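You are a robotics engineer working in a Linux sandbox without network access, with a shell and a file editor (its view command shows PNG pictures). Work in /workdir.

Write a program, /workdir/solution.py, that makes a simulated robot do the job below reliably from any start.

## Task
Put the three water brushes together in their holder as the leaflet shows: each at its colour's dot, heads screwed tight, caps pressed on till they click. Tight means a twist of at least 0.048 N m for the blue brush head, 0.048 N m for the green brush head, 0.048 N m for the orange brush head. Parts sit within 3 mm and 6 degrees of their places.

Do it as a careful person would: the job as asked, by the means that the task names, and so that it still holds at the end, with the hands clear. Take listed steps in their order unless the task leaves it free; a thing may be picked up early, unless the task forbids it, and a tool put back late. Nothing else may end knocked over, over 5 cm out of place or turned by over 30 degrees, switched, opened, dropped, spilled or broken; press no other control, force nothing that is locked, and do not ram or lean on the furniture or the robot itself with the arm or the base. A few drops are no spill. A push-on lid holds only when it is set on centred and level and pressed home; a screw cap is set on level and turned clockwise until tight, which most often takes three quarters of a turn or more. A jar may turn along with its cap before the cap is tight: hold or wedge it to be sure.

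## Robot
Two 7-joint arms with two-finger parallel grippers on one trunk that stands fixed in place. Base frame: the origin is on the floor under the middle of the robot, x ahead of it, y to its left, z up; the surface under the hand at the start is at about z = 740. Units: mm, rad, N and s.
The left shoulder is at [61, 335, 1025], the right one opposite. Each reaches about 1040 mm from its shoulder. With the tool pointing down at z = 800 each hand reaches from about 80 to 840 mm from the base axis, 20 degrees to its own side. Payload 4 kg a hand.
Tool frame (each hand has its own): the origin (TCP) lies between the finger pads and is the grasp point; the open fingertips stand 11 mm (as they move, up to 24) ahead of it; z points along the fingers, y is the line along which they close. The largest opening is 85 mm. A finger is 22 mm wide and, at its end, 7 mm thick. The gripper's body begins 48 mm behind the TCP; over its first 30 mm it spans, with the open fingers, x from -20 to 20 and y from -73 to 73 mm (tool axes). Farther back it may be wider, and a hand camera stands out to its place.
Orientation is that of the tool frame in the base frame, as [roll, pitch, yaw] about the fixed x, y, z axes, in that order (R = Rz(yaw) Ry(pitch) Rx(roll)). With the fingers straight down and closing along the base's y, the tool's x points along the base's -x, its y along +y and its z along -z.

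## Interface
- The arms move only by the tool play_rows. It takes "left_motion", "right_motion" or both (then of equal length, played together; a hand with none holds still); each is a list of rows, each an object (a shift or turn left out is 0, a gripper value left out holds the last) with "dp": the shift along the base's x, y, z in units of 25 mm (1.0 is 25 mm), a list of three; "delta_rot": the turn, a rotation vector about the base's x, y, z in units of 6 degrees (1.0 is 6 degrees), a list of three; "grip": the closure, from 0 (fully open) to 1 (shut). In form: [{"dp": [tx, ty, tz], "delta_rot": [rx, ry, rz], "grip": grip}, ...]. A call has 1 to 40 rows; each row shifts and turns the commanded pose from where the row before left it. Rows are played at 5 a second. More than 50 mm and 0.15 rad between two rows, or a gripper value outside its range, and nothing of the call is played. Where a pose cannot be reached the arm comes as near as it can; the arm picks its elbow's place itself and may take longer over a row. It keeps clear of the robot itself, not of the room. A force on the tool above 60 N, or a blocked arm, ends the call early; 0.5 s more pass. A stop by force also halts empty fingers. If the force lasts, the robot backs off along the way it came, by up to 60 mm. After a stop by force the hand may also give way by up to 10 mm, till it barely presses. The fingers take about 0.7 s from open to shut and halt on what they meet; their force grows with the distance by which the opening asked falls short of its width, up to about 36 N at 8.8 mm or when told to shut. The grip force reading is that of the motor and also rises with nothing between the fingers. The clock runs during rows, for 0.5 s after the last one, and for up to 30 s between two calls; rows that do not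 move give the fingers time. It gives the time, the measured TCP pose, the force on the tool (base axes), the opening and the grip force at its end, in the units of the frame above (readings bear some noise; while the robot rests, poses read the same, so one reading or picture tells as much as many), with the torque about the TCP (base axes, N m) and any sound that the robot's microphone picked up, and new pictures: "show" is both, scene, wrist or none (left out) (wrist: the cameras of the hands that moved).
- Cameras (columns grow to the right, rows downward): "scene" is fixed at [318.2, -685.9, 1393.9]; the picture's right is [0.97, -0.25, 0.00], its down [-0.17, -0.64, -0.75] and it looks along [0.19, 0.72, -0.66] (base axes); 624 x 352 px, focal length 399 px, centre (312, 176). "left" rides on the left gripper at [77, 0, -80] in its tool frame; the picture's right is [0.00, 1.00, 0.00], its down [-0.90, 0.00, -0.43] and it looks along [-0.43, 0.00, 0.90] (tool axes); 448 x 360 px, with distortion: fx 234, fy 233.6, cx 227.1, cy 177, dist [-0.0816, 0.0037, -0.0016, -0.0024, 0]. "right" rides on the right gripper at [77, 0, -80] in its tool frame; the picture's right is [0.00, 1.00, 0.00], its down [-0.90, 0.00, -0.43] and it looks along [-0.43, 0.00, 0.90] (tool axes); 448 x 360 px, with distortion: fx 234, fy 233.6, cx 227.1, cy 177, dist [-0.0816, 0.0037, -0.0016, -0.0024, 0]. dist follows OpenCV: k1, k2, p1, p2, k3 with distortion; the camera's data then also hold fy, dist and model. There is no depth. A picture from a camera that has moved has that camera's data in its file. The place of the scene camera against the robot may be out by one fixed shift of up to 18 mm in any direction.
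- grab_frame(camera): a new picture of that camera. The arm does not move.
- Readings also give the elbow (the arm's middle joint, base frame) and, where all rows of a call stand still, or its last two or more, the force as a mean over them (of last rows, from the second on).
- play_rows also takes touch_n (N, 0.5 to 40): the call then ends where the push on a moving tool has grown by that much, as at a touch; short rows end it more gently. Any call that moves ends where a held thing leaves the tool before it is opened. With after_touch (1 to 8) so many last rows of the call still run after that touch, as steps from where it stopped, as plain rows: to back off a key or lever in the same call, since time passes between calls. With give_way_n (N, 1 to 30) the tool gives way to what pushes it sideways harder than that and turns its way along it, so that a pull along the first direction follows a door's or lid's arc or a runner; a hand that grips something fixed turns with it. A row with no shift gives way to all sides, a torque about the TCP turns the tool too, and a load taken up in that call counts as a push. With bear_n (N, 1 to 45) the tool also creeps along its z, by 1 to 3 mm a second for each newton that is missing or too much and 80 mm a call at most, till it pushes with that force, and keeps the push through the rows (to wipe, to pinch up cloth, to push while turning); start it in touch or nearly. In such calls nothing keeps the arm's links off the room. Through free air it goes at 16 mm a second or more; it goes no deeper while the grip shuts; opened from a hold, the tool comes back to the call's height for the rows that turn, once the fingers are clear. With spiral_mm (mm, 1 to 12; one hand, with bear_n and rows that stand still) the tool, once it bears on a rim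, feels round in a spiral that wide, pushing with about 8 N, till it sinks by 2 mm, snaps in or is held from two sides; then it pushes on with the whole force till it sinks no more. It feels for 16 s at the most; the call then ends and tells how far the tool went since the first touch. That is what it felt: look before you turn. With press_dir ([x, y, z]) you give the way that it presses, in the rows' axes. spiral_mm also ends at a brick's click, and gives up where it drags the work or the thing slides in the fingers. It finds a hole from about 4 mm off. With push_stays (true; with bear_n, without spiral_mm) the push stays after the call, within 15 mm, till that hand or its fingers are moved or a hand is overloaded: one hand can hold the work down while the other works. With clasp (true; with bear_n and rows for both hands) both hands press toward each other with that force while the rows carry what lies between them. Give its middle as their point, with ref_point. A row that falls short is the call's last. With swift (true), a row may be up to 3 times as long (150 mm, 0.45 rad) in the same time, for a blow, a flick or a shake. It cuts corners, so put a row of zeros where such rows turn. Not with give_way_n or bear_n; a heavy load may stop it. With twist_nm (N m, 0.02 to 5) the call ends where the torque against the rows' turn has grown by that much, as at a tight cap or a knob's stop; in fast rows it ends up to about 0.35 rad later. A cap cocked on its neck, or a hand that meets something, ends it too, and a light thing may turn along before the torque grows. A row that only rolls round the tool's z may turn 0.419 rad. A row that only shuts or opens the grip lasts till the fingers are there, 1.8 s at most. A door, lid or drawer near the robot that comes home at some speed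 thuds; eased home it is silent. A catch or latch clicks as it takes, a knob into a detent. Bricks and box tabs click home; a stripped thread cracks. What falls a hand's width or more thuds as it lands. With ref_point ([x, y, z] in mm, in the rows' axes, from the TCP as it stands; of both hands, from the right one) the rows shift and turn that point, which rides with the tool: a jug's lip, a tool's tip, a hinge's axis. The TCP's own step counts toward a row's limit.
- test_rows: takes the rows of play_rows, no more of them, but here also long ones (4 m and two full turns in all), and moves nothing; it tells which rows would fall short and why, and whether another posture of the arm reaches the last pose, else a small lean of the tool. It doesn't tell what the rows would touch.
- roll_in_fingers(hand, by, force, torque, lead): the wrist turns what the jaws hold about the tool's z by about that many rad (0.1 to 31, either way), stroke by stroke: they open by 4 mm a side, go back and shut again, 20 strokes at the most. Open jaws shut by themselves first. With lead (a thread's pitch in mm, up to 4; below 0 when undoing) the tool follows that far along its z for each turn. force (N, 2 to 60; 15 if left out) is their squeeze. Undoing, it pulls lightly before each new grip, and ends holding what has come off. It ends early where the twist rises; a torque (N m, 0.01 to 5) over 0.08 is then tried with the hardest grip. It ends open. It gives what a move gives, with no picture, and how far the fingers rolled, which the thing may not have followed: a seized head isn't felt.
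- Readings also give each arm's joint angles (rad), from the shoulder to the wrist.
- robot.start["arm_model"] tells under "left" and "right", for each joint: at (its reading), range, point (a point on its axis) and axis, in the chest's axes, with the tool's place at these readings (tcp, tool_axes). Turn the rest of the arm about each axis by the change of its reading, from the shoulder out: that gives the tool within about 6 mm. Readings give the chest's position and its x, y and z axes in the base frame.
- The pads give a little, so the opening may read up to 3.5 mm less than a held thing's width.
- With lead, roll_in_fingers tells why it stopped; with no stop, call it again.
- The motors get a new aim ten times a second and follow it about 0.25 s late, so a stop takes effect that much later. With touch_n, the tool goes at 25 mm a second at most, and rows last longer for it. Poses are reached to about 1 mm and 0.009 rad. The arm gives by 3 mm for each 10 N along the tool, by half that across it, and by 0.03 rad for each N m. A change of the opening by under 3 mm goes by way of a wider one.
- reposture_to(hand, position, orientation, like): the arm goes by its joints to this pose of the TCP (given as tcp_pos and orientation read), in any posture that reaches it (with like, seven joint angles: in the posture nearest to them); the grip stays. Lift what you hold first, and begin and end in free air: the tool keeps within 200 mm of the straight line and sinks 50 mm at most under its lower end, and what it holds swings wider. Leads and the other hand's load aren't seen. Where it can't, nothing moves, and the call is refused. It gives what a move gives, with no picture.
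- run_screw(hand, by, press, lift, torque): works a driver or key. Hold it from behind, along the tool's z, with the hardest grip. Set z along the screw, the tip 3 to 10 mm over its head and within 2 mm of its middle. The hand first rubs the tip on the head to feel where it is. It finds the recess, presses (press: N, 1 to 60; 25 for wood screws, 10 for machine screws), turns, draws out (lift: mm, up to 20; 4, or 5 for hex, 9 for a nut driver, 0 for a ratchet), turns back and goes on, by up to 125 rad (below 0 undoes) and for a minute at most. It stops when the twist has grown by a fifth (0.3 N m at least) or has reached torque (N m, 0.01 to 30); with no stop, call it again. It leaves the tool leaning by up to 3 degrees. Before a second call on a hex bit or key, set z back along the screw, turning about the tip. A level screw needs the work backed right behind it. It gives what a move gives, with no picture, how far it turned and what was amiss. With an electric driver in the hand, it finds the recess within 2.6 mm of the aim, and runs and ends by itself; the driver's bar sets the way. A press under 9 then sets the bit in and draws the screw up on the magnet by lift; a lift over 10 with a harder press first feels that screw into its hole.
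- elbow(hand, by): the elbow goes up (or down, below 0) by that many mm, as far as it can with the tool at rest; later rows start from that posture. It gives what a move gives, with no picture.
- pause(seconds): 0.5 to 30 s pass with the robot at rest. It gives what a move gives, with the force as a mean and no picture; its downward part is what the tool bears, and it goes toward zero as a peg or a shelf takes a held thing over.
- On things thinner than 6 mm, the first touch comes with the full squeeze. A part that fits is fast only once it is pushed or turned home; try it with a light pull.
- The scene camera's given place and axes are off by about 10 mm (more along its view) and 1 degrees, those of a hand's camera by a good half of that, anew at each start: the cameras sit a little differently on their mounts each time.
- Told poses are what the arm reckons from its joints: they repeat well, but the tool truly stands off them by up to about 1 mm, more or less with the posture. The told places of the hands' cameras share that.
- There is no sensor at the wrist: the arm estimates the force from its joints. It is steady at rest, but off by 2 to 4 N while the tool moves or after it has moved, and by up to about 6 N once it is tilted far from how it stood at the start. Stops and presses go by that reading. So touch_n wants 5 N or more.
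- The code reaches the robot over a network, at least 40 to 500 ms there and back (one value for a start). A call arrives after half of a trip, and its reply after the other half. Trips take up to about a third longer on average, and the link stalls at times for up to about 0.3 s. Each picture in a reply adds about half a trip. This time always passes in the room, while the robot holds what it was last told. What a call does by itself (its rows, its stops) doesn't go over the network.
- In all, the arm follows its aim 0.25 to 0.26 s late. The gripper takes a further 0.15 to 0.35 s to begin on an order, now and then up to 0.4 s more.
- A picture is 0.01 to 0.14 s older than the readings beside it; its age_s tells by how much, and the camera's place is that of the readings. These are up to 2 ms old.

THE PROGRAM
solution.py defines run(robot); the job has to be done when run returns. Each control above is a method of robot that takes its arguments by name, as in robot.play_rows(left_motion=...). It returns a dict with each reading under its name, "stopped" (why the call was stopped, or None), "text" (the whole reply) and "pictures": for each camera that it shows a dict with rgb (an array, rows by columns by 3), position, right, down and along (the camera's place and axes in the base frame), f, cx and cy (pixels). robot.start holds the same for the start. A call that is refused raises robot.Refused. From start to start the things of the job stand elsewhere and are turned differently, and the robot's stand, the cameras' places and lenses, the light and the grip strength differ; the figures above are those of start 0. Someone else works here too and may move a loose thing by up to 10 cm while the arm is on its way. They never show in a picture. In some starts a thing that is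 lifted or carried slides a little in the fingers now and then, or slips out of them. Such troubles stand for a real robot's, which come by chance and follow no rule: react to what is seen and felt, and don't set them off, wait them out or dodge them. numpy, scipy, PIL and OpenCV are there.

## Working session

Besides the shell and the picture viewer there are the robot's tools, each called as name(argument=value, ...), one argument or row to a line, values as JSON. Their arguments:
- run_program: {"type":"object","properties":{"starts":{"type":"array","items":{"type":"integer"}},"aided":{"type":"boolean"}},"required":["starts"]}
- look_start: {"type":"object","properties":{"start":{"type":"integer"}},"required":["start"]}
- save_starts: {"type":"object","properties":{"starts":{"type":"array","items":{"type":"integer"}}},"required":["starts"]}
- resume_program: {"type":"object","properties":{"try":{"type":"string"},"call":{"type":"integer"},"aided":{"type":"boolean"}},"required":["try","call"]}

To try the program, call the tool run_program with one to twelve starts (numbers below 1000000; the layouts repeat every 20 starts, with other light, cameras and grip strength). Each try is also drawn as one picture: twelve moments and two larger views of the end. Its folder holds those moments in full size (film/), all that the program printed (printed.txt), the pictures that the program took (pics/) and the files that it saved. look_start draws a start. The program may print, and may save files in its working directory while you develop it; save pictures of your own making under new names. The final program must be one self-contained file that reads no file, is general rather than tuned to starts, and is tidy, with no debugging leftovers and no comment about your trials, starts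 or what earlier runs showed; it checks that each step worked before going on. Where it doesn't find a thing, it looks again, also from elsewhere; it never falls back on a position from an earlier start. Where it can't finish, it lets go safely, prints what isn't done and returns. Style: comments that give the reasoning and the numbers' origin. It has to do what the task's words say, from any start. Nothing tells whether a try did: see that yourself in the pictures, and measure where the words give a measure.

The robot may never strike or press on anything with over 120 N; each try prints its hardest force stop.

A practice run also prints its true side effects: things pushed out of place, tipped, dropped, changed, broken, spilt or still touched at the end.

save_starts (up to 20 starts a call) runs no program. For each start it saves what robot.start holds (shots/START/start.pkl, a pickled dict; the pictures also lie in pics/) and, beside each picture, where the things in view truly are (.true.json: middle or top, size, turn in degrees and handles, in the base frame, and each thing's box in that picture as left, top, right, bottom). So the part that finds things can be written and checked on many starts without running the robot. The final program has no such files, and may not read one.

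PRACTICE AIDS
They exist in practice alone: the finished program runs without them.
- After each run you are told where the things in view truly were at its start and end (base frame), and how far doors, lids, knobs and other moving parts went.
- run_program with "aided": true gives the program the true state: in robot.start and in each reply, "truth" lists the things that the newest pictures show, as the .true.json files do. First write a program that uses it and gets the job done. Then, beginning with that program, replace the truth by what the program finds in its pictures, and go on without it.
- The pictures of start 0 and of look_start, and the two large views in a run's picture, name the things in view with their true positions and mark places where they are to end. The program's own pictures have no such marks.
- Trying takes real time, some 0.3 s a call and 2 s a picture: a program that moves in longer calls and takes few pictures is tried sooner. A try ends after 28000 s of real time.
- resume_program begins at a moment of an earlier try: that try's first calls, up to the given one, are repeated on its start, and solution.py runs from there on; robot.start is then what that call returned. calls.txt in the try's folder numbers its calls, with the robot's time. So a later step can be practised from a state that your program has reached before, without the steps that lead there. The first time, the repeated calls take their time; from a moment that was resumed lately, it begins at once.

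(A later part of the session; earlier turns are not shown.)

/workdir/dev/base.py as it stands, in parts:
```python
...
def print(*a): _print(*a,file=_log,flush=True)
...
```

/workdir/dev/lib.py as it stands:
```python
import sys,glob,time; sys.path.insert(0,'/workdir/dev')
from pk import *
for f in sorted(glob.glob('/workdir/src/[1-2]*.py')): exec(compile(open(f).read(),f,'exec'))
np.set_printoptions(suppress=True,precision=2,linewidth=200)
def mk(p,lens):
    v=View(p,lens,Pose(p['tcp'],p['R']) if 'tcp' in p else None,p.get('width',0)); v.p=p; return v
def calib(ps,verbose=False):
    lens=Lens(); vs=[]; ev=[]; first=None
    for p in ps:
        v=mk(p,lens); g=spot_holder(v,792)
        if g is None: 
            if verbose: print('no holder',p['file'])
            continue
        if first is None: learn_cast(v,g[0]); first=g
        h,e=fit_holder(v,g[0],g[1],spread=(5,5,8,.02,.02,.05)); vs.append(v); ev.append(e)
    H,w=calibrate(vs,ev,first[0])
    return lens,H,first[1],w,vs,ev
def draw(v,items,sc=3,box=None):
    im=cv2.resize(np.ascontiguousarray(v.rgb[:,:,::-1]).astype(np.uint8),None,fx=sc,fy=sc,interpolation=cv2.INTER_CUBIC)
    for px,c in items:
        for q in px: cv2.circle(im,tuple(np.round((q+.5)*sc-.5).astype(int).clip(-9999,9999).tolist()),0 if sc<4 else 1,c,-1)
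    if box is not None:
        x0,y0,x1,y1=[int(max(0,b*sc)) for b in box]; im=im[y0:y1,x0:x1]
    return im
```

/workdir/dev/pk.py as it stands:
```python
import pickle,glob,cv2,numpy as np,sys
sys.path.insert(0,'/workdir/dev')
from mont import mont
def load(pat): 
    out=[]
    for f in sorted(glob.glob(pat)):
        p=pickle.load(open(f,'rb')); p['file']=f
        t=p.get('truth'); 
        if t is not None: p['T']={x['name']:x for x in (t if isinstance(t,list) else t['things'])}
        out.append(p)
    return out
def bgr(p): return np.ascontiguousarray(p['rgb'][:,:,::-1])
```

View /tmp/a.png

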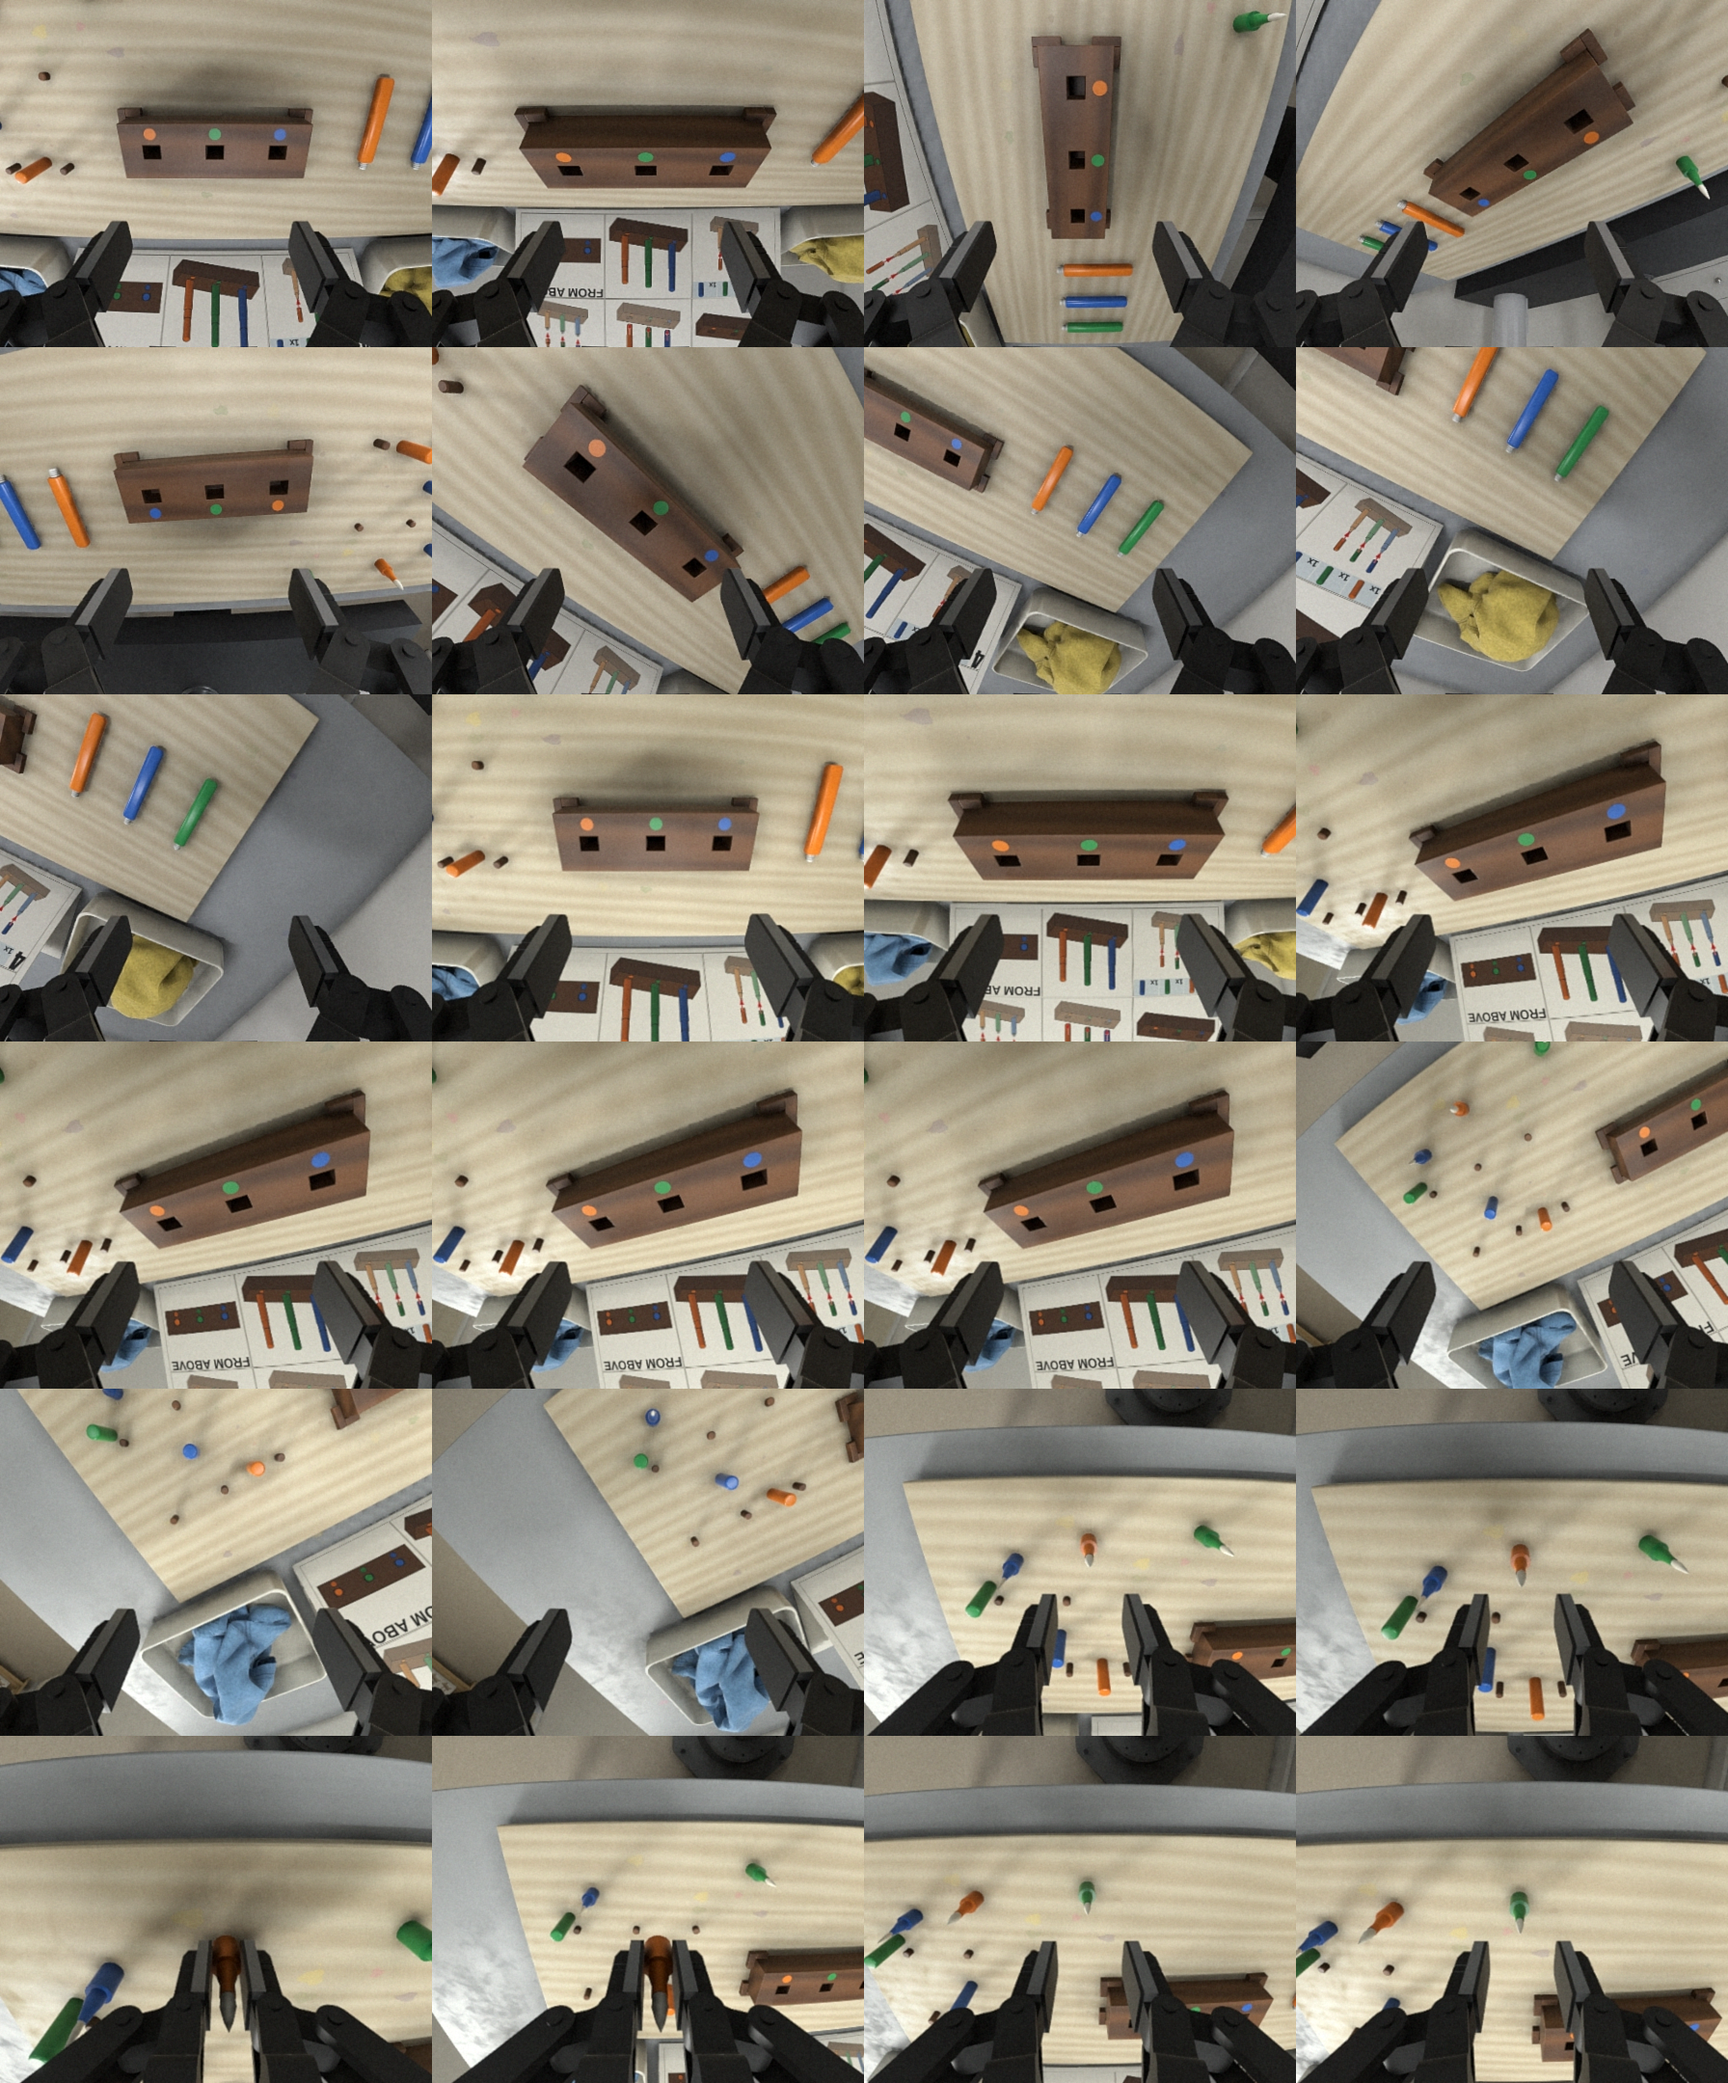

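```bash
cd /workdir && sed -n 10,30p runs/008_start1/log.txt | cut -c1-700; python3 - <<'E'
import pickle,numpy as np
s=pickle.load(open('shots/0/start.pkl','rb'))
print(s.keys()); print(s['text'])
for h in ('left','right'):
    m=s['arm_model'][h]
    print(m if h=='left' else '')
print({k:v for k,v in s['arm_model'].items() if k not in('left','right')})
E
```

```text
go left [545. 180. 962.] -> [544.9 180.9 962. ] ae [0.1 0.2 0.2] F [0.3, 0.7, 1.1] T [-0.17, 0.01, 0.14] w 85.2 0.0 t 25.1
go left [465. 260. 962.] -> [464.5 260.8 962.2] ae [0.1 0.  0.2] F [-0.4, -0.6, 0.3] T [0.04, -0.04, 0.12] w 85.2 0.2 t 27.1
go left [ 420.  420. 1020.] -> [ 419.4  420.3 1021.2] ae [-0.2 -0.3 -0.1] F [-0.9, 0.6, -0.2] T [-0.11, -0.13, 0.04] w 85.2 0.1 t 29.1
go right [490. -80. 912.] -> [490.2 -80.  911.6] ae [-0.3  0.3  0.1] F [0.6, -0.4, -0.9] T [0.11, 0.22, -0.05] w 85.2 0.0 t 31.7
go right [449.3 -80.  863.8] -> [449.4 -79.8 863.6] ae [ 0.1 -0.  -0.2] F [0.8, 0.1, -0.4] T [0.02, 0.05, -0.08] w 85.2 0.2 t 34.1
go right [485. -85. 892.] -> [458.5 -81.2 870.2] ae [-19.9 -13.5  66.4] F [0.5, -0.3, 0.5] T [0.09, 0.18, -0.04] w 85.2 0.0 t 37.0 
    !! right hand out of reach, approached as far as the arm can: row 4 (row 4: joint 7 at its end (1 is at the shoulder); short by 4.0 mm and 0.14 rad)
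go right [514.  -63.2 875.7] -> [458.2 -81.1 870.1] ae [-4.4 -1.7 76.1] F [0.7, -0.9, -1.2] T [0.1, -0.01, -0.07] w 85.2 0.0 t 38.7 
    !! right hand out of reach, approached as far as the arm can: row 1 (row 1: joint 7 at its end (1 is at the shoulder); short by 7.0 mm and 0.14 rad)
go right [480. -80. 912.] -> [458.1 -81.  870.3] ae [-4.9  0.7 42.3] F [0.9, -0.7, -1.5] T [0.0, 0.0, -0.06] w 85.2 0.0 t 40.1 
    !! right hand out of reach, approached as far as the arm can: row 1 (row 1: joint 7 at its end (1 is at the shoulder); short by 9.0 mm and 0.157 rad)
go right [488.5 -83.5 862. ] -> [458.2 -81.  870.3] ae [-12.6 -18.6  22.1] F [1.0, -0.8, -1.4] T [0.02, 0.0, -0.09] w 85.2 0.0 t 41.5 
    !! right hand out of reach, approached as far as the arm can: row 1 (row 1: joint 7 at its end (1 is at the shoulder); short by 2.0 mm and 0.157 rad)
go right [ 445. -280.  962.] -> [ 444.9 -281.   961.6] ae [ 0.2 -0.1 -0.1] F [-0.7, -0.2, 0.4] T [0.09, -0.04, -0.15] w 85.2 0.1 t 43.9
go right [ 545. -340.  962.] -> [ 545.1 -340.6  961.5] ae [ 0.2 -0.1 -0.1] F [0.2, 0.8, -0.3] T [-0.11, 0.15, -0.02] w 85.2 0.1 t 45.9
go right [ 465. -420.  962.] -> [ 464.7 -420.7  961.3] ae [ 0.2 -0.3 -0.1] F [0.4, 0.4, -0.4] T [0.03, 0.19, 0.02] w 85.2 0.0 t 47.9
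go right [ 351. -298.  880.] -> [ 350.9 -298.7  879.5] ae [ 0.  -0.3  0.1] F [0.9, -0.1, -0.3] T [0.11, 0.04, -0.03] w 34.0 0.1 t 50.4
go right [ 351. -298.  854.] -> [ 350.7 -298.1  853.4] ae [ 0.1 -0.1 -0. ] F [0.3, -0.5, -0.6] T [0.15, 0.13, 0.07] w 34.0 0.0 t 52.0
go right [ 351. -298.  789.] -> [ 350.3 -298.9  788.8] ae [ 0.1 -0.1 -0. ] F [0.6, -0.2, 0.1] T [0.07, 0.05, -0.02] w 34.0 0.1 t 53.9
grip right [ 351. -298.  789.] -> [ 350.4 -298.8  788.9] ae [ 0.1 -0.1 -0. ] F [0.3, -0.2, -0.1] T [0.09, 0.0, -0.05] w 14.8 30.3 t 55.3
INHAND orange brush head held (array([ 0.6, -0.2, -4.9]), 0, 131.0) 14.8
dict_keys(['stopped', 'text', 'clock', 'left_tcp_pos', 'left_orientation', 'left_contact_force', 'left_ft_torque', 'left_grip_width', 'left_grasp_force', 'left_joint angles', 'left_elbow', 'right_tcp_pos', 'right_orientation', 'right_contact_force', 'right_ft_torque', 'right_grip_width', 'right_grasp_force', 'right_joint angles', 'right_elbow', 'chest position', 'chest axes', 'pictures', 'arm_model'])
clock: 0.0
left_tcp_pos: [448.2, 104.1, 1070.1]
left_orientation: [3.141, 0.002, -3.14]
left_contact_force: [0.0, 0.0, 0.0]
left_ft_torque: [0.0, 0.0, 0.0]
left_grip_width: 85.0
left_grasp_force: 0.0
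left_joint angles: [0.223, 0.372, -0.456, 1.361, 0.162, 1.445, 2.47]
left_elbow: [207.0, 303.2, 1418.0]
right_tcp_pos: [405.0, -217.3, 1090.8]
right_orientation: [-3.142, 0.002, -3.14]
right_contact_force: [0.0, 0.0, 0.0]
right_ft_torque: [0.0, 0.0, 0.0]
right_grip_width: 85.0
right_grasp_force: 0.0
right_joint angles: [-0.634, 0.346, -1.3, 1.559, 0.333, 1.491, 2.466]
right_elbow: [164.1, -418.9, 1423.1]
chest position: [0.1, 0.0, 1024.9]
chest axes: [[1.0, 0.0004, 0.0], [-0.0004, 1.0, 0.0], [0.0, 0.0, 1.0]]
{'at': [0.22323, 0.37106, -0.45483, 1.36171, 0.16266, 1.44443, 2.46912], 'range': [[-3.05433, 3.05433], [-2.19911, 2.19911], [-3.05433, 3.05433], [0.03491, 2.53073], [-3.05433, 3.05433], [-2.04204, 2.04204], [-3.05433, 3.05433]], 'point': [[60.0, 330.0, -128.4], [61.2, 335.2, 0.0], [137.0, 324.6, 196.1], [207.6, 302.7, 393.1], [365.7, 169.0, 368.1], [447.9, 103.5, 354.8], [448.0, 103.5, 187.4]], 'axis': [[0.0, 0.0, -1.0], [0.2214, 0.9752, 0.0], [0.3536, -0.0803, 0.9319], [0.5982, 0.7854, -0.1593], [0.7769, -0.6171, -0.1251], [0.6221, 0.7829, 0.0014], [0.0015, 0.0006, -1.0]], 'slides': [False, False, False, False, False, False, False], 'tcp': [448.2, 103.6, 45.3], 'tool_axes': [[-1.0, -0.001, -0.0015], [-0.001, 1.0, 0.0006], [0.0015, 0.0006, -1.0]]}

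{}
```

```bash
cd /workdir && grep -h -A3 "test" runs/00[2-7]*/printed.txt runs/00[2-7]*/log.txt 2>/dev/null | cut -c1-600 | head -40; for s in 1 5 7 10 13 14 15 17; do echo $s $(grep -c '!!' runs/008_start$s/log.txt); done; grep -h '!!' runs/008_start*/log.txt | sed 's/[0-9.-]\+/N/g' | sort | uniq -c | sort -rn | cut -c1-500 | head -20
```

```text
1 11
5 6
7 7
10 7
13 16
14 7
15 12
17 14
     46     !! stopped in row N (right hand): the force on the tool changed by as much as was asked; the commanded pose now lies on the row's line, as far along as the tool got
     22     !! right hand out of reach, approached as far as the arm can: row N (row N: joint N at its end (N is at the shoulder); short by N mm and N rad)
      8     !! left hand out of reach, approached as far as the arm can: row N (row N: joint N at its end (N is at the shoulder); short by N mm and N rad)
      2     !! right hand out of reach, approached as far as the arm can: row N (row N: the arm would meet the other arm; short by N mm and N rad)
      1     !! left hand out of reach, approached as far as the arm can: row N (row N: the arm is stretched; short by N mm and N rad)
      1     !! left hand out of reach, approached as far as the arm can: row N (row N: joint N, N at its end (N is at the shoulder); short by N mm and N rad)
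```

```bash
cd /workdir && python3 - <<'E'
import pickle,numpy as np
s=pickle.load(open('shots/0/start.pkl','rb'))
print(s['arm_model']['right'])
for i in range(20):
    s=pickle.load(open(f'shots/{i}/start.pkl','rb'))
    print(i,*[f"{s[h+'_tcp_pos']} {s[h+'_orientation'][2]} {np.round(np.degrees(s[h+'_joint angles'])).astype(int).tolist()}" for h in('left','right')],s['chest position'],np.round(s['chest axes'][0],3))
E
grep -c . runs/008_start1/calls.txt; head -12 runs/008_start1/calls.txt | cut -c1-300; ls runs/008_start1/pics | head; cat runs/008_start1/printed.txt | head -20
```

```text
{'at': [-0.63338, 0.34558, -1.3001, 1.55788, 0.33406, 1.49121, 2.4658], 'range': [[-3.05433, 3.05433], [-2.19911, 2.19911], [-3.05433, 3.05433], [0.03491, 2.53073], [-3.05433, 3.05433], [-2.04204, 2.04204], [-3.05433, 3.05433]], 'point': [[60.0, -330.0, -128.4], [56.8, -334.3, 0.0], [110.5, -381.7, 197.9], [164.3, -419.0, 398.0], [322.5, -283.9, 383.7], [404.7, -217.6, 375.4], [404.7, -217.4, 207.9]], 'axis': [[0.0, 0.0, 1.0], [0.5918, 0.8061, 0.0], [-0.2731, 0.2005, -0.9409], [-0.5725, 0.7521, 0.3264], [-0.7766, -0.6251, 0.0785], [-0.6271, 0.779, -0.0004], [-0.001, -0.0003, 1.0]], 'slides': [False, False, False, False, False, False, False], 'tcp': [404.9, -217.4, 65.9], 'tool_axes': [[-1.0, -0.0019, -0.001], [-0.0019, 1.0, 0.0003], [0.001, 0.0003, -1.0]]}
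0 [448.2, 104.1, 1070.1] -3.14 [13, 21, -26, 78, 9, 83, 142] [405.0, -217.3, 1090.8] -3.14 [-36, 20, -74, 89, 19, 85, 141] [0.1, 0.0, 1024.9] [1. 0. 0.]
1 [452.7, 80.8, 1107.6] -3.14 [22, 22, -16, 69, 6, 90, 143] [436.1, -435.6, 1073.4] -3.14 [33, 17, 65, 91, -15, 82, -146] [0.1, -0.1, 1024.7] [1. 0. 0.]
2 [453.4, 71.1, 1083.8] -3.138 [21, 23, -20, 71, 8, 87, 140] [475.5, -263.1, 1056.6] -3.14 [-36, 34, -76, 85, 33, 87, 140] [0.1, -0.2, 1024.7] [1. 0. 0.]
3 [501.9, 209.2, 1007.4] -3.14 [-12, 28, -42, 85, 19, 74, 148] [497.3, -219.5, 1064.4] 3.141 [-23, 32, -63, 78, 28, 87, 141] [0.2, 0.1, 1024.8] [1. 0. 0.]
4 [413.9, 201.1, 1105.0] -3.138 [-33, 27, -82, 85, 26, 91, 132] [492.0, -231.0, 1025.6] -3.14 [-26, 32, -64, 85, 29, 81, 140] [-0.0, -0.0, 1024.8] [1. 0. 0.]
5 [452.1, 83.6, 1051.4] -3.141 [18, 23, -21, 78, 8, 80, 141] [443.6, -314.4, 1040.2] 3.142 [-50, 39, -91, 94, 39, 88, 137] [0.1, -0.1, 1024.8] [1. 0. 0.]
6 [538.7, 68.3, 1070.4] -3.14 [19, 35, -22, 55, 12, 92, 144] [392.4, -239.8, 1106.5] 3.14 [128, -29, 79, 92, 28, 93, 131] [-0.2, 0.1, 1024.7] [1. 0. 0.]
7 [429.4, 164.4, 1080.0] -3.14 [-4, 17, -39, 84, 10, 83, 146] [415.6, -195.7, 1080.7] -3.14 [-29, 22, -71, 88, 21, 85, 137] [0.2, -0.1, 1024.8] [1. 0. 0.]
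8 [542.3, 42.5, 1071.4] 3.141 [23, 37, -18, 51, 11, 93, 143] [490.3, -391.1, 1028.1] -3.138 [30, 24, 56, 89, -20, 78, -151] [0.1, 0.3, 1024.7] [1. 0. 0.]
9 [501.2, 210.1, 1033.5] -3.142 [-7, 25, -33, 82, 14, 78, 153] [485.8, -244.3, 1073.3] -3.142 [-29, 31, -68, 80, 28, 88, 143] [-0.1, 0.1, 1024.8] [1. 0. 0.]
10 [481.4, 355.2, 1018.9] -3.14 [-44, 29, -63, 90, 27, 77, 158] [457.9, -45.7, 1011.8] 3.14 [27, 27, -14, 78, 6, 75, 139] [0.1, -0.1, 1024.9] [1. 0. 0.]
11 [487.5, 239.8, 1027.8] -3.14 [-14, 23, -37, 86, 14, 76, 155] [528.9, -126.0, 1018.3] 3.14 [7, 32, -30, 72, 16, 80, 145] [0.1, 0.2, 1024.9] [1. 0. 0.]
12 [426.9, 170.7, 1073.9] -3.14 [-5, 16, -37, 86, 10, 81, 147] [438.5, -138.2, 1085.2] -3.141 [-1, 20, -41, 80, 13, 85, 141] [0.1, 0.0, 1024.7] [1. 0. 0.]
13 [448.9, 98.9, 1105.4] -3.141 [15, 21, -24, 72, 8, 89, 142] [555.7, -385.3, 1025.6] 3.141 [23, 33, 52, 76, -25, 83, -153] [0.0, -0.1, 1024.7] [1. 0. 0.]
14 [443.3, 123.0, 1051.8] 3.141 [6, 21, -32, 83, 11, 79, 141] [456.9, -293.7, 1054.2] -3.14 [-44, 32, -80, 89, 32, 85, 143] [0.1, 0.1, 1025.0] [1. 0. 0.]
15 [454.5, 69.2, 1061.4] -3.141 [23, 24, -17, 75, 7, 83, 141] [515.7, -356.8, 1031.4] -3.141 [31, 27, 54, 84, -22, 80, -156] [-0.2, -0.1, 1024.9] [1. 0. 0.]
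16 [412.5, 201.6, 1105.5] 3.141 [2, 10, -21, 86, 3, 85, 156] [444.2, -120.5, 1073.3] 3.14 [8, 20, -29, 80, 10, 83, 142] [-0.0, -0.2, 1025.0] [1. 0. 0.]
17 [536.9, 405.1, 1025.2] 3.141 [28, 36, 68, 80, -33, 85, -142] [452.0, -84.1, 1075.2] -3.14 [17, 23, -23, 75, 9, 84, 141] [-0.1, 0.2, 1024.8] [1. 0. 0.]
18 [453.2, 81.0, 1074.1] -3.14 [19, 23, -20, 74, 8, 84, 141] [443.7, -314.1, 1042.6] -3.141 [-50, 38, -91, 93, 38, 88, 137] [0.0, -0.1, 1024.9] [1. 0. 0.]
19 [525.6, 137.6, 1029.5] 3.142 [6, 30, -28, 72, 14, 81, 147] [509.3, -366.6, 1026.4] 3.141 [29, 25, 51, 86, -20, 78, -156] [0.0, -0.1, 1024.8] [1. 0. 0.]
128
1 1.7 s play_rows
2 3.9 s play_rows
3 4.2 s grab_frame
4 6.1 s play_rows
5 6.4 s grab_frame
6 9.9 s play_rows
7 10.3 s grab_frame
8 13.3 s play_rows
9 13.6 s grab_frame
10 15.8 s play_rows
11 16.1 s grab_frame
12 20.6 s play_rows
000_left.json
000_left.png
000_right.json
000_right.png
000_scene.json
000_scene.png
003_left.json
003_left.png
006_left.json
006_left.png
```

```bash
cd /workdir && cat > dev/t2.py <<'E'
exec(open('/workdir/dev/lib.py').read())
import json
for s in range(20):
    T={}
    for f in glob.glob(f'shots/{s}/pics/*.true.json'):
        t=json.load(open(f)); t=t if isinstance(t,list) else t['things']
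        for x in t: T[x['name']]=x
    H=np.array(T['brush holder']['centre'])
    o=[]
    for k in('head','cap'):
        for c in COLOURS:
            t=T.get(f'{c} brush {k}')
            if t is None: o.append('?'); continue
            d=np.array(t['centre'])-H
            o.append(f"{int(d[0])},{int(d[1])}"+('T' if t['foot_top_z'][0]<750 else '')+(f"L{t['yaw']}" if t['tilt']>5 else ''))
    print(s,H[:2],' '.join(o),'|',[ (n[:9],(np.array(t['centre'])-H).astype(int).tolist()[:2]) for n,t in T.items() if 'basket' in n or 'leaflet' in n], [n for n in T if not any(w in n for w in('brush','board','basket','shirt'))])
E
python3 dev/t2.py; sed -n 1,400p runs/005_start18/log.txt | grep -n -i "roll\|!!" | cut -c1-330 | head -24
```

```text
0 [535. -30.] -94,-275 -70,-170 -110,-343 107,-162 1,-317 -55,-202 | [] []
1 [485. -80.] -134,-218 -142,-114 -115,-287 25,-200 -85,-318 -22,-249 | [('water bru', [270, 0]), ('washing b', [260, -350])] []
2 [535. -30.] -107,-237 -70,-117 -21,-257 68,-194 36,-371 111,-232 | [('water bru', [267, -1])] []
3 [485.  20.] -42,-292 -119,-181 -101,-372 81,-145 52,-355 68,-226 | [('water bru', [286, 4]), ('washing b', [260, -350])] []
4 [435.  70.] -117,-313 -65,-193 -157,-333 52,-142 40,-369 -7,-230 | [('washing b', [260, -350]), ('water bru', [272, -6])] []
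5 [435. -30.] -109,-258 -54,-135 -73,-356 76,-180 -37,-388T 55,-269 | [('water bru', [293, -1]), ('washing b', [260, 350])] []
6 [485. -30.] -15,-246 -118,-148 -114,-296 74,-169 4,-407T 30,-240 | [('water bru', [263, 2])] []
7 [535. -30.] -104,-197 -57,-68 -148,-271 103,-164 -35,-255 75,-195 | [] []
8 [485. -80.] -106,-193 -58,-64 -131,-295 2,-149 75,-300 -2,-264 | [('water bru', [270, 0]), ('washing b', [260, 350])] []
9 [485.  70.] -167,-190 -124,-76 -156,-286 -33,-172 -51,-333 30,-240 | [('water bru', [270, 0]), ('washing b', [260, 350])] []
10 [435. 120.] -156,-150 -96,-85 -152,-257 53,-122 -16,-270 -25,-172 | [('washing b', [260, -350]), ('water bru', [286, 2])] []
11 [435. 120.] -128,-227 -29,-164 -27,-341 99,-207 39,-367 82,-263 | [('water bru', [270, 0]), ('washing b', [260, 350])] []
12 [535.  70.] -57,-203 -114,-163 -61,-284 44,-183 91,-366 63,-212 | [] []
13 [485. -30.] -24,-280 -146,-192 -116,-330 4,-133 44,-407TL180.0 82,-231 | [('washing b', [260, -350])] []
14 [535. -80.] -87,-223 -117,-162 -30,-443TL160.0 95,-160 1,-290 -31,-222 | [] []
15 [585. -80.] -102,-273 -60,-141 -49,-369 88,-127 112,-324 103,-282 | [('washing b', [260, -350])] []
16 [535.  70.] -50,-191 -57,-144 -80,-351 71,-142 60,-280 10,-183 | [] []
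17 [535. 120.] -37,-273 -167,-199 -68,-341 -14,-111 5,-311 68,-218 | [('washing b', [260, 350]), ('water bru', [284, -3])] []
18 [435. -30.] -90,-189 -103,-106 -103,-363 2,-132 -46,-271 59,-251 | [('water bru', [268, 0]), ('washing b', [260, -350])] []
19 [535. -80.] -126,-200 -130,-108 -150,-272 -10,-157 17,-359 68,-177 | [('washing b', [260, 350]), ('water bru', [270, 0])] []
16:    !! stopped in row 9 (right hand): the force on the tool changed by as much as was asked; the commanded pose now lies on the row's line, as far along as the tool got
40:    !! stopped in row 5 (right hand): the torque grew by the amount asked; the commanded pose is now the measured one
61:    !! stopped in row 9 (right hand): the force on the tool changed by as much as was asked; the commanded pose now lies on the row's line, as far along as the tool got
63:roll right [434.6 -28.8 889. ] -> [434.3 -29.3 885.6] ae [  -0.6   -0.2 -147.7] F [-0.6, 0.7, 0.4] T [-0.15, 0.03, 0.07] w 22.6 0.0 t 221.3 
64:    !! fingers rolled: 12.008 strokes: 5
65:{'stopped': None, 'clock': 221.3, 'fingers rolled': 12.008, 'strokes': 5, 'pictures': {}}
67:roll right [434.3 -29.3 885.6] -> [434.2 -29.6 883.8] ae [  0.   -0.1 -53.6] F [0.5, 0.5, -0.4] T [0.09, 0.15, -0.08] w 22.6 0.0 t 262.2 
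68:    !! fingers rolled: 6.859 strokes: 5 stopped: the twist at the wrist rose to the torque asked for
69:{'stopped': 'the twist at the wrist rose to the torque asked for', 'clock': 262.2, 'fingers rolled': 6.859, 'strokes': 5, 'pictures': {}}
71:roll right [434.2 -29.6 883.8] -> [434.4 -29.7 883.8] ae [ 0.  -0.1 -9.9] F [-0.3, 0.8, 1.2] T [-0.04, -0.11, -0.05] w 22.9 0.1 t 274.8 
72:    !! fingers rolled: 0.035 strokes: 2 stopped: the twist at the wrist rose to the torque asked for
73:{'stopped': 'the twist at the wrist rose to the torque asked for', 'clock': 274.8, 'fingers rolled': 0.035, 'strokes': 2, 'pictures': {}}
91:    !! stopped in row 9 (right hand): the force on the tool changed by as much as was asked; the commanded pose now lies on the row's line, as far along as the tool got
93:roll right [435.5  30.8 889.3] -> [434.9  31.1 888. ] ae [-0.3 -0.9 32.7] F [0.3, -1.3, 0.2] T [0.24, 0.18, -0.16] w 22.6 0.0 t 361.2 
94:    !! fingers rolled: 12.008 strokes: 5
95:{'stopped': None, 'clock': 361.2, 'fingers rolled': 12.008, 'strokes': 5, 'pictures': {}}
```

```bash
cd /workdir && sed -n '12,36p;56,110p' runs/005_start18/log.txt | cut -c1-210; cat dev/e4.py | head -70
```

```text
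go right [434. -90. 897.] -> [433.9 -89.1 896.5] ae [-0. -0.  0.] F [0.5, 0.0, 0.5] T [-0.02, 0.04, -0.2] w 14.8 36.8 t 100.2
go right [434.1 -90.6 897.4] -> [434.  -90.2 896.5] ae [-0. -0.  0.] F [0.1, 0.1, 0.6] T [-0.01, 0.14, -0.13] w 14.8 37.0 t 101.3
   TRUE orange brush head ([434.0, -90.0, 896.0], -35.0, 0, [870.0, 922.0])
go right [434. -90. 880.] -> [434.3 -88.9 888.8] ae [-0. -0.  0.] F [0.6, 0.1, 1.1] T [-0.14, 0.13, -0.1] w 14.8 36.6 t 104.6 
    !! stopped in row 9 (right hand): the force on the tool changed by as much as was asked; the commanded pose now lies on the row's line, as far along as the tool got
   TRUE orange brush head ([434.0, -89.0, 888.0], -35.0, 0, [862.0, 914.0])
play right [434.3 -88.9 888.8] -> [434.3 -88.5 888.6] ae [-0.1  0.  -0.3] F [-0.2, 0.4, 3.9] T [-0.08, -0.01, 0.01] w 14.8 37.0 t 106.9
play right [434.3 -88.5 888.6] -> [434.5 -88.5 888.4] ae [-0.1 -0.1 -0. ] F [-0.8, 0.9, 5.0] T [-0.27, 0.11, -0.1] w 14.8 37.0 t 108.8
play right [434.5 -88.5 888.4] -> [434.6 -89.  888.4] ae [ 0.1 -0.2  0.1] F [-0.2, 1.1, 4.9] T [-0.26, 0.08, -0.09] w 14.8 36.8 t 110.8
   TRUE orange brush head ([435.0, -89.0, 887.0], -126.0, 0, [861.0, 913.0])
play right [434.6 -89.  888.4] -> [434.4 -89.  888.3] ae [0.  0.  0.1] F [-0.4, 1.0, 3.1] T [-0.2, -0.13, -0.09] w 14.8 36.5 t 113.0
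play right [434.4 -89.  888.3] -> [434.8 -89.  888.1] ae [ 0.1 -0.1  0. ] F [-1.2, 1.6, 5.0] T [-0.18, -0.02, -0.25] w 14.8 37.2 t 114.9
play right [434.8 -89.  888.1] -> [434.6 -89.3 888. ] ae [ 0.2 -0.1 -0.1] F [-1.1, 1.7, 4.1] T [-0.11, 0.17, -0.13] w 14.8 37.4 t 116.8
   TRUE orange brush head ([435.0, -89.0, 887.0], 144.0, 0, [861.0, 913.0])
play right [434.6 -89.3 888. ] -> [434.4 -89.5 887.7] ae [ 0.3 -0.  -0.3] F [-0.6, 1.5, 2.4] T [-0.27, 0.21, 0.04] w 14.8 36.5 t 119.1
play right [434.4 -89.5 887.7] -> [434.9 -89.6 887.6] ae [0.2 0.4 0.6] F [-0.2, 0.2, 3.7] T [0.02, 0.12, -0.09] w 14.8 37.0 t 121.0
play right [434.9 -89.6 887.6] -> [434.7 -89.2 887.4] ae [-0.2  0.  -0.4] F [-0.3, -0.8, 3.8] T [0.32, 0.02, 0.0] w 14.8 36.4 t 122.9
   TRUE orange brush head ([435.0, -89.0, 887.0], 54.0, 0, [860.0, 913.0])
play right [434.7 -89.2 887.4] -> [434.8 -89.4 887.2] ae [ 0.2 -0.   0.1] F [-0.4, 0.3, 3.4] T [-0.08, 0.2, 0.0] w 14.8 36.4 t 125.2
play right [434.8 -89.4 887.2] -> [434.8 -89.5 887.2] ae [ 0.2  0.1 -0.1] F [-0.9, -0.8, 3.9] T [0.09, 0.19, 0.01] w 14.8 36.2 t 127.2
play right [434.8 -89.5 887.2] -> [434.4 -89.5 887.1] ae [-0.1  0.   0.1] F [-1.1, 0.3, 4.7] T [-0.25, 0.05, 0.12] w 14.8 36.6 t 129.1
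   TRUE orange brush head ([434.0, -90.0, 886.0], -36.0, 0, [860.0, 912.0])
grip right [434.4 -89.5 887.1] -> [434.6 -89.8 887.2] ae [ 0.1  0.1 -0.2] F [-0.8, 0.6, -0.4] T [-0.17, -0.11, -0.05] w 29.6 0.0 t 131.2
play right [434.4 -89.5 887.1] -> [435.1 -89.1 886.1] ae [-0.   0.2  0.6] F [-1.1, 0.7, -0.6] T [-0.05, -0.11, -0.03] w 29.6 0.0 t 137.2
   TRUE orange brush head ([435.0, -89.0, 886.0], -35.0, 0, [860.0, 912.0])
go right [435. -29. 930.] -> [434.8 -28.3 929.7] ae [-0.  -0.   0.3] F [-0.2, -0.1, -0.1] T [0.18, 0.18, -0.04] w 14.8 36.9 t 167.0
go right [435. -29. 897.] -> [434.1 -29.1 897. ] ae [ 0.1 -0.1  0.3] F [-0.5, 1.6, 0.6] T [-0.16, -0.11, 0.08] w 14.8 36.5 t 168.1
go right [435.6 -28.9 897. ] -> [435.2 -28.9 897.2] ae [ 0.1 -0.1  0.3] F [-0.4, 1.5, 0.6] T [-0.13, 0.02, 0.08] w 14.8 36.8 t 169.3
   TRUE green brush head ([436.0, -29.0, 896.0], 111.0, 0, [870.0, 922.0])
go right [435. -29. 880.] -> [434.6 -28.8 889. ] ae [ 0.1 -0.1  0.3] F [-0.1, 0.6, 1.7] T [-0.17, -0.05, 0.06] w 14.8 37.0 t 172.5 
    !! stopped in row 9 (right hand): the force on the tool changed by as much as was asked; the commanded pose now lies on the row's line, as far along as the tool got
   TRUE green brush head ([435.0, -29.0, 888.0], 111.0, 0, [862.0, 914.0])
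roll right [434.6 -28.8 889. ] -> [434.3 -29.3 885.6] ae [  -0.6   -0.2 -147.7] F [-0.6, 0.7, 0.4] T [-0.15, 0.03, 0.07] w 22.6 0.0 t 221.3 
    !! fingers rolled: 12.008 strokes: 5
{'stopped': None, 'clock': 221.3, 'fingers rolled': 12.008, 'strokes': 5, 'pictures': {}}
   TRUE green brush head ([434.0, -29.0, 884.0], 150.0, 0, [858.0, 910.0])
roll right [434.3 -29.3 885.6] -> [434.2 -29.6 883.8] ae [  0.   -0.1 -53.6] F [0.5, 0.5, -0.4] T [0.09, 0.15, -0.08] w 22.6 0.0 t 262.2 
    !! fingers rolled: 6.859 strokes: 5 stopped: the twist at the wrist rose to the torque asked for
{'stopped': 'the twist at the wrist rose to the torque asked for', 'clock': 262.2, 'fingers rolled': 6.859, 'strokes': 5, 'pictures': {}}
   TRUE green brush head ([435.0, -30.0, 882.0], 99.0, 0, [856.0, 908.0])
roll right [434.2 -29.6 883.8] -> [434.4 -29.7 883.8] ae [ 0.  -0.1 -9.9] F [-0.3, 0.8, 1.2] T [-0.04, -0.11, -0.05] w 22.9 0.1 t 274.8 
    !! fingers rolled: 0.035 strokes: 2 stopped: the twist at the wrist rose to the torque asked for
{'stopped': 'the twist at the wrist rose to the torque asked for', 'clock': 274.8, 'fingers rolled': 0.035, 'strokes': 2, 'pictures': {}}
   TRUE green brush head ([435.0, -30.0, 882.0], 97.0, 0, [856.0, 908.0])
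go right [434.4 -29.7 960. ] -> [434.2 -29.7 959.8] ae [ 0.1 -0.1  0.1] F [0.5, 1.1, -0.3] T [-0.01, 0.06, -0.24] w 22.9 0.1 t 276.6
go right [434.4 -29.7 960. ] -> [434.5 -29.3 959.9] ae [ 0.1 -0.  -0.1] F [0.2, 0.7, 0.1] T [-0.01, 0.05, 0.03] w 22.9 0.0 t 281.4
go right [ 332. -393.  950.] -> [ 332.3 -392.8  950.3] ae [ 0.2 -0.  -0.1] F [-0.4, 0.5, 0.8] T [0.04, 0.04, -0.25] w 38.9 0.0 t 284.3
go right [ 332. -393.  850.] -> [ 331.7 -393.2  849.7] ae [ 0.2  0.2 -0.1] F [-0.6, 0.3, 0.1] T [0.12, 0.1, 0.09] w 38.9 0.1 t 285.6
go right [ 332. -393.  785.] -> [ 332.6 -392.9  785.3] ae [ 0.1  0.1 -0.1] F [0.3, 1.1, 1.1] T [-0.17, 0.21, -0.09] w 38.9 0.1 t 286.9
go right [ 331.6 -393.1  784.8] -> [ 332.7 -392.8  785.3] ae [ 0.1 -0.  -0.1] F [0.3, 1.2, 1.0] T [-0.2, 0.23, -0.14] w 38.9 0.0 t 288.1
go right [ 331.1 -393.2  784.6] -> [ 331.6 -393.1  784.4] ae [ 0.1 -0.  -0.1] F [0.3, 1.6, 0.8] T [-0.16, 0.26, -0.21] w 38.9 0.1 t 289.2
go right [ 331.4 -393.1  785. ] -> [ 331.7 -393.   785.6] ae [ 0.1 -0.  -0.1] F [0.6, 1.5, 0.6] T [-0.21, 0.27, -0.23] w 38.9 0.1 t 290.4
grip right [ 331.4 -393.1  785. ] -> [ 331.6 -393.   785.5] ae [ 0.1 -0.  -0.1] F [0.4, 1.2, 0.5] T [-0.13, 0.25, -0.2] w 14.8 36.7 t 292.3
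go right [ 332. -393.  930.] -> [ 332.7 -393.3  929.7] ae [ 0.1 -0.  -0. ] F [-0.3, 1.9, -0.3] T [-0.24, -0.04, -0.05] w 14.8 37.2 t 294.2
go right [435.  31. 930.] -> [435.7  30.7 929.4] ae [-0.1  0.  -0.1] F [0.4, 0.5, 1.4] T [-0.05, 0.07, 0.0] w 14.8 36.8 t 297.2
go right [435.  31. 897.] -> [435.8  30.9 897.2] ae [ 0.1 -0.  -0. ] F [-0.1, 1.3, 0.3] T [-0.11, -0.06, 0.0] w 14.8 36.5 t 298.4
go right [434.4  31.1 896.9] -> [435.9  30.8 897. ] ae [ 0.1 -0.  -0.1] F [-0.3, 1.2, 0.2] T [-0.05, -0.09, -0.06] w 14.8 36.3 t 299.6
go right [433.8  31.2 896.9] -> [434.9  30.7 897. ] ae [ 0.1 -0.  -0.1] F [-0.3, 1.3, 0.0] T [-0.07, 0.0, -0.03] w 14.8 36.3 t 300.7
   TRUE blue brush head ([435.0, 31.0, 896.0], -105.0, 0, [870.0, 922.0])
go right [435.  31. 880.] -> [435.5  30.8 889.3] ae [ 0.1 -0.  -0.1] F [-0.6, 0.8, 1.5] T [-0.17, -0.1, 0.02] w 14.8 37.1 t 303.9 
    !! stopped in row 9 (right hand): the force on the tool changed by as much as was asked; the commanded pose now lies on the row's line, as far along as the tool got
   TRUE blue brush head ([436.0, 31.0, 888.0], -105.0, 0, [862.0, 914.0])
roll right [435.5  30.8 889.3] -> [434.9  31.1 888. ] ae [-0.3 -0.9 32.7] F [0.3, -1.3, 0.2] T [0.24, 0.18, -0.16] w 22.6 0.0 t 361.2 
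    !! fingers rolled: 12.008 strokes: 5
{'stopped': None, 'clock': 361.2, 'fingers rolled': 12.008, 'strokes': 5, 'pictures': {}}
   TRUE blue brush head ([435.0, 31.0, 884.0], -76.0, 0, [858.0, 910.0])
go right [434.9  31.1 960. ] -> [435.3  30.5 960. ] ae [ 0.1 -0.1 -0. ] F [1.1, 0.8, 0.2] T [-0.13, 0.34, -0.13] w 22.6 0.1 t 363.2
go right [434.9  31.1 960. ] -> [435.2  30.9 959.7] ae [-0.2  0.1 -0.1] F [0.5, 1.1, -0.2] T [-0.24, -0.02, 0.09] w 22.6 0.0 t 365.1
def run(robot):
    b=Bot(robot); h='right'
    b.pic('scene'); T=dict(b.T)
    for col in ('orange','green','blue'):
        c=np.array(T[col+' brush head']['centre']); n=np.array(T[col+' brush barrel']['centre'])
        b.go(h,[c[0],c[1],950],DOWN,grip=0.55)
        b.go(h,[c[0],c[1],850]); b.go(h,[c[0],c[1],785],tail=1); b.fine(h,[c[0],c[1],785]); b.pic(h,'pre')
        b.grip(h,1.0); b.pic(h,'held')
        b.go(h,[c[0],c[1],930]); b.go(h,[n[0],n[1],930]); b.go(h,[n[0],n[1],897],tail=1); b.fine(h,[n[0],n[1],897]); b.pic(h,'over'); b.tell(col+' brush head')
        b.go(h,[n[0],n[1],880],step=1.5,touch_n=5); b.tell(col+' brush head')
        if col=='orange':
            for i in range(12):
                b.play(h,[{'delta_rot':[0,0,-2.5]}]*2+[{}]*2,bear_n=4)
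                if i%3==2: b.tell(col+' brush head')
            b.grip(h,0.65); b.play(h,[{'delta_rot':[0,0,3.75]}]*16); b.tell(col+' brush head'); b.grip(h,1)
            for i in range(12):
                r=b.play(h,[{'delta_rot':[0,0,-1.25]}]*4+[{}]*2,bear_n=4,twist_nm=0.06)
                if i%3==2 or r['stopped']: b.tell(col+' brush head')
                if r['stopped']: break
            b.grip(h,0.65)
        else:
            for i in range(3):
                r=robot.roll_in_fingers(hand=h,by=12,force=15,torque=0.06,lead=1.5); b.took(h,r,'roll',sync=True); print({k:v for k,v in r.items() if not k.startswith(('left','right','chest','text','truth'))})
                b.tell(col+' brush head')
                if col=='blue': break
        b.pic(h,'done')
        p=b.cmd[h][0]; b.go(h,[p[0],p[1],960]); 
        if col=='orange':
            a=Rot.from_matrix(DOWN@b.cmd[h][1].T).as_rotvec()[2]%(2*np.pi)
            b.play(h,[{'delta_rot':[0,0,a/20/np.radians(6)]}]*20)
        b.go(h,[p[0],p[1],960],DOWN)
```

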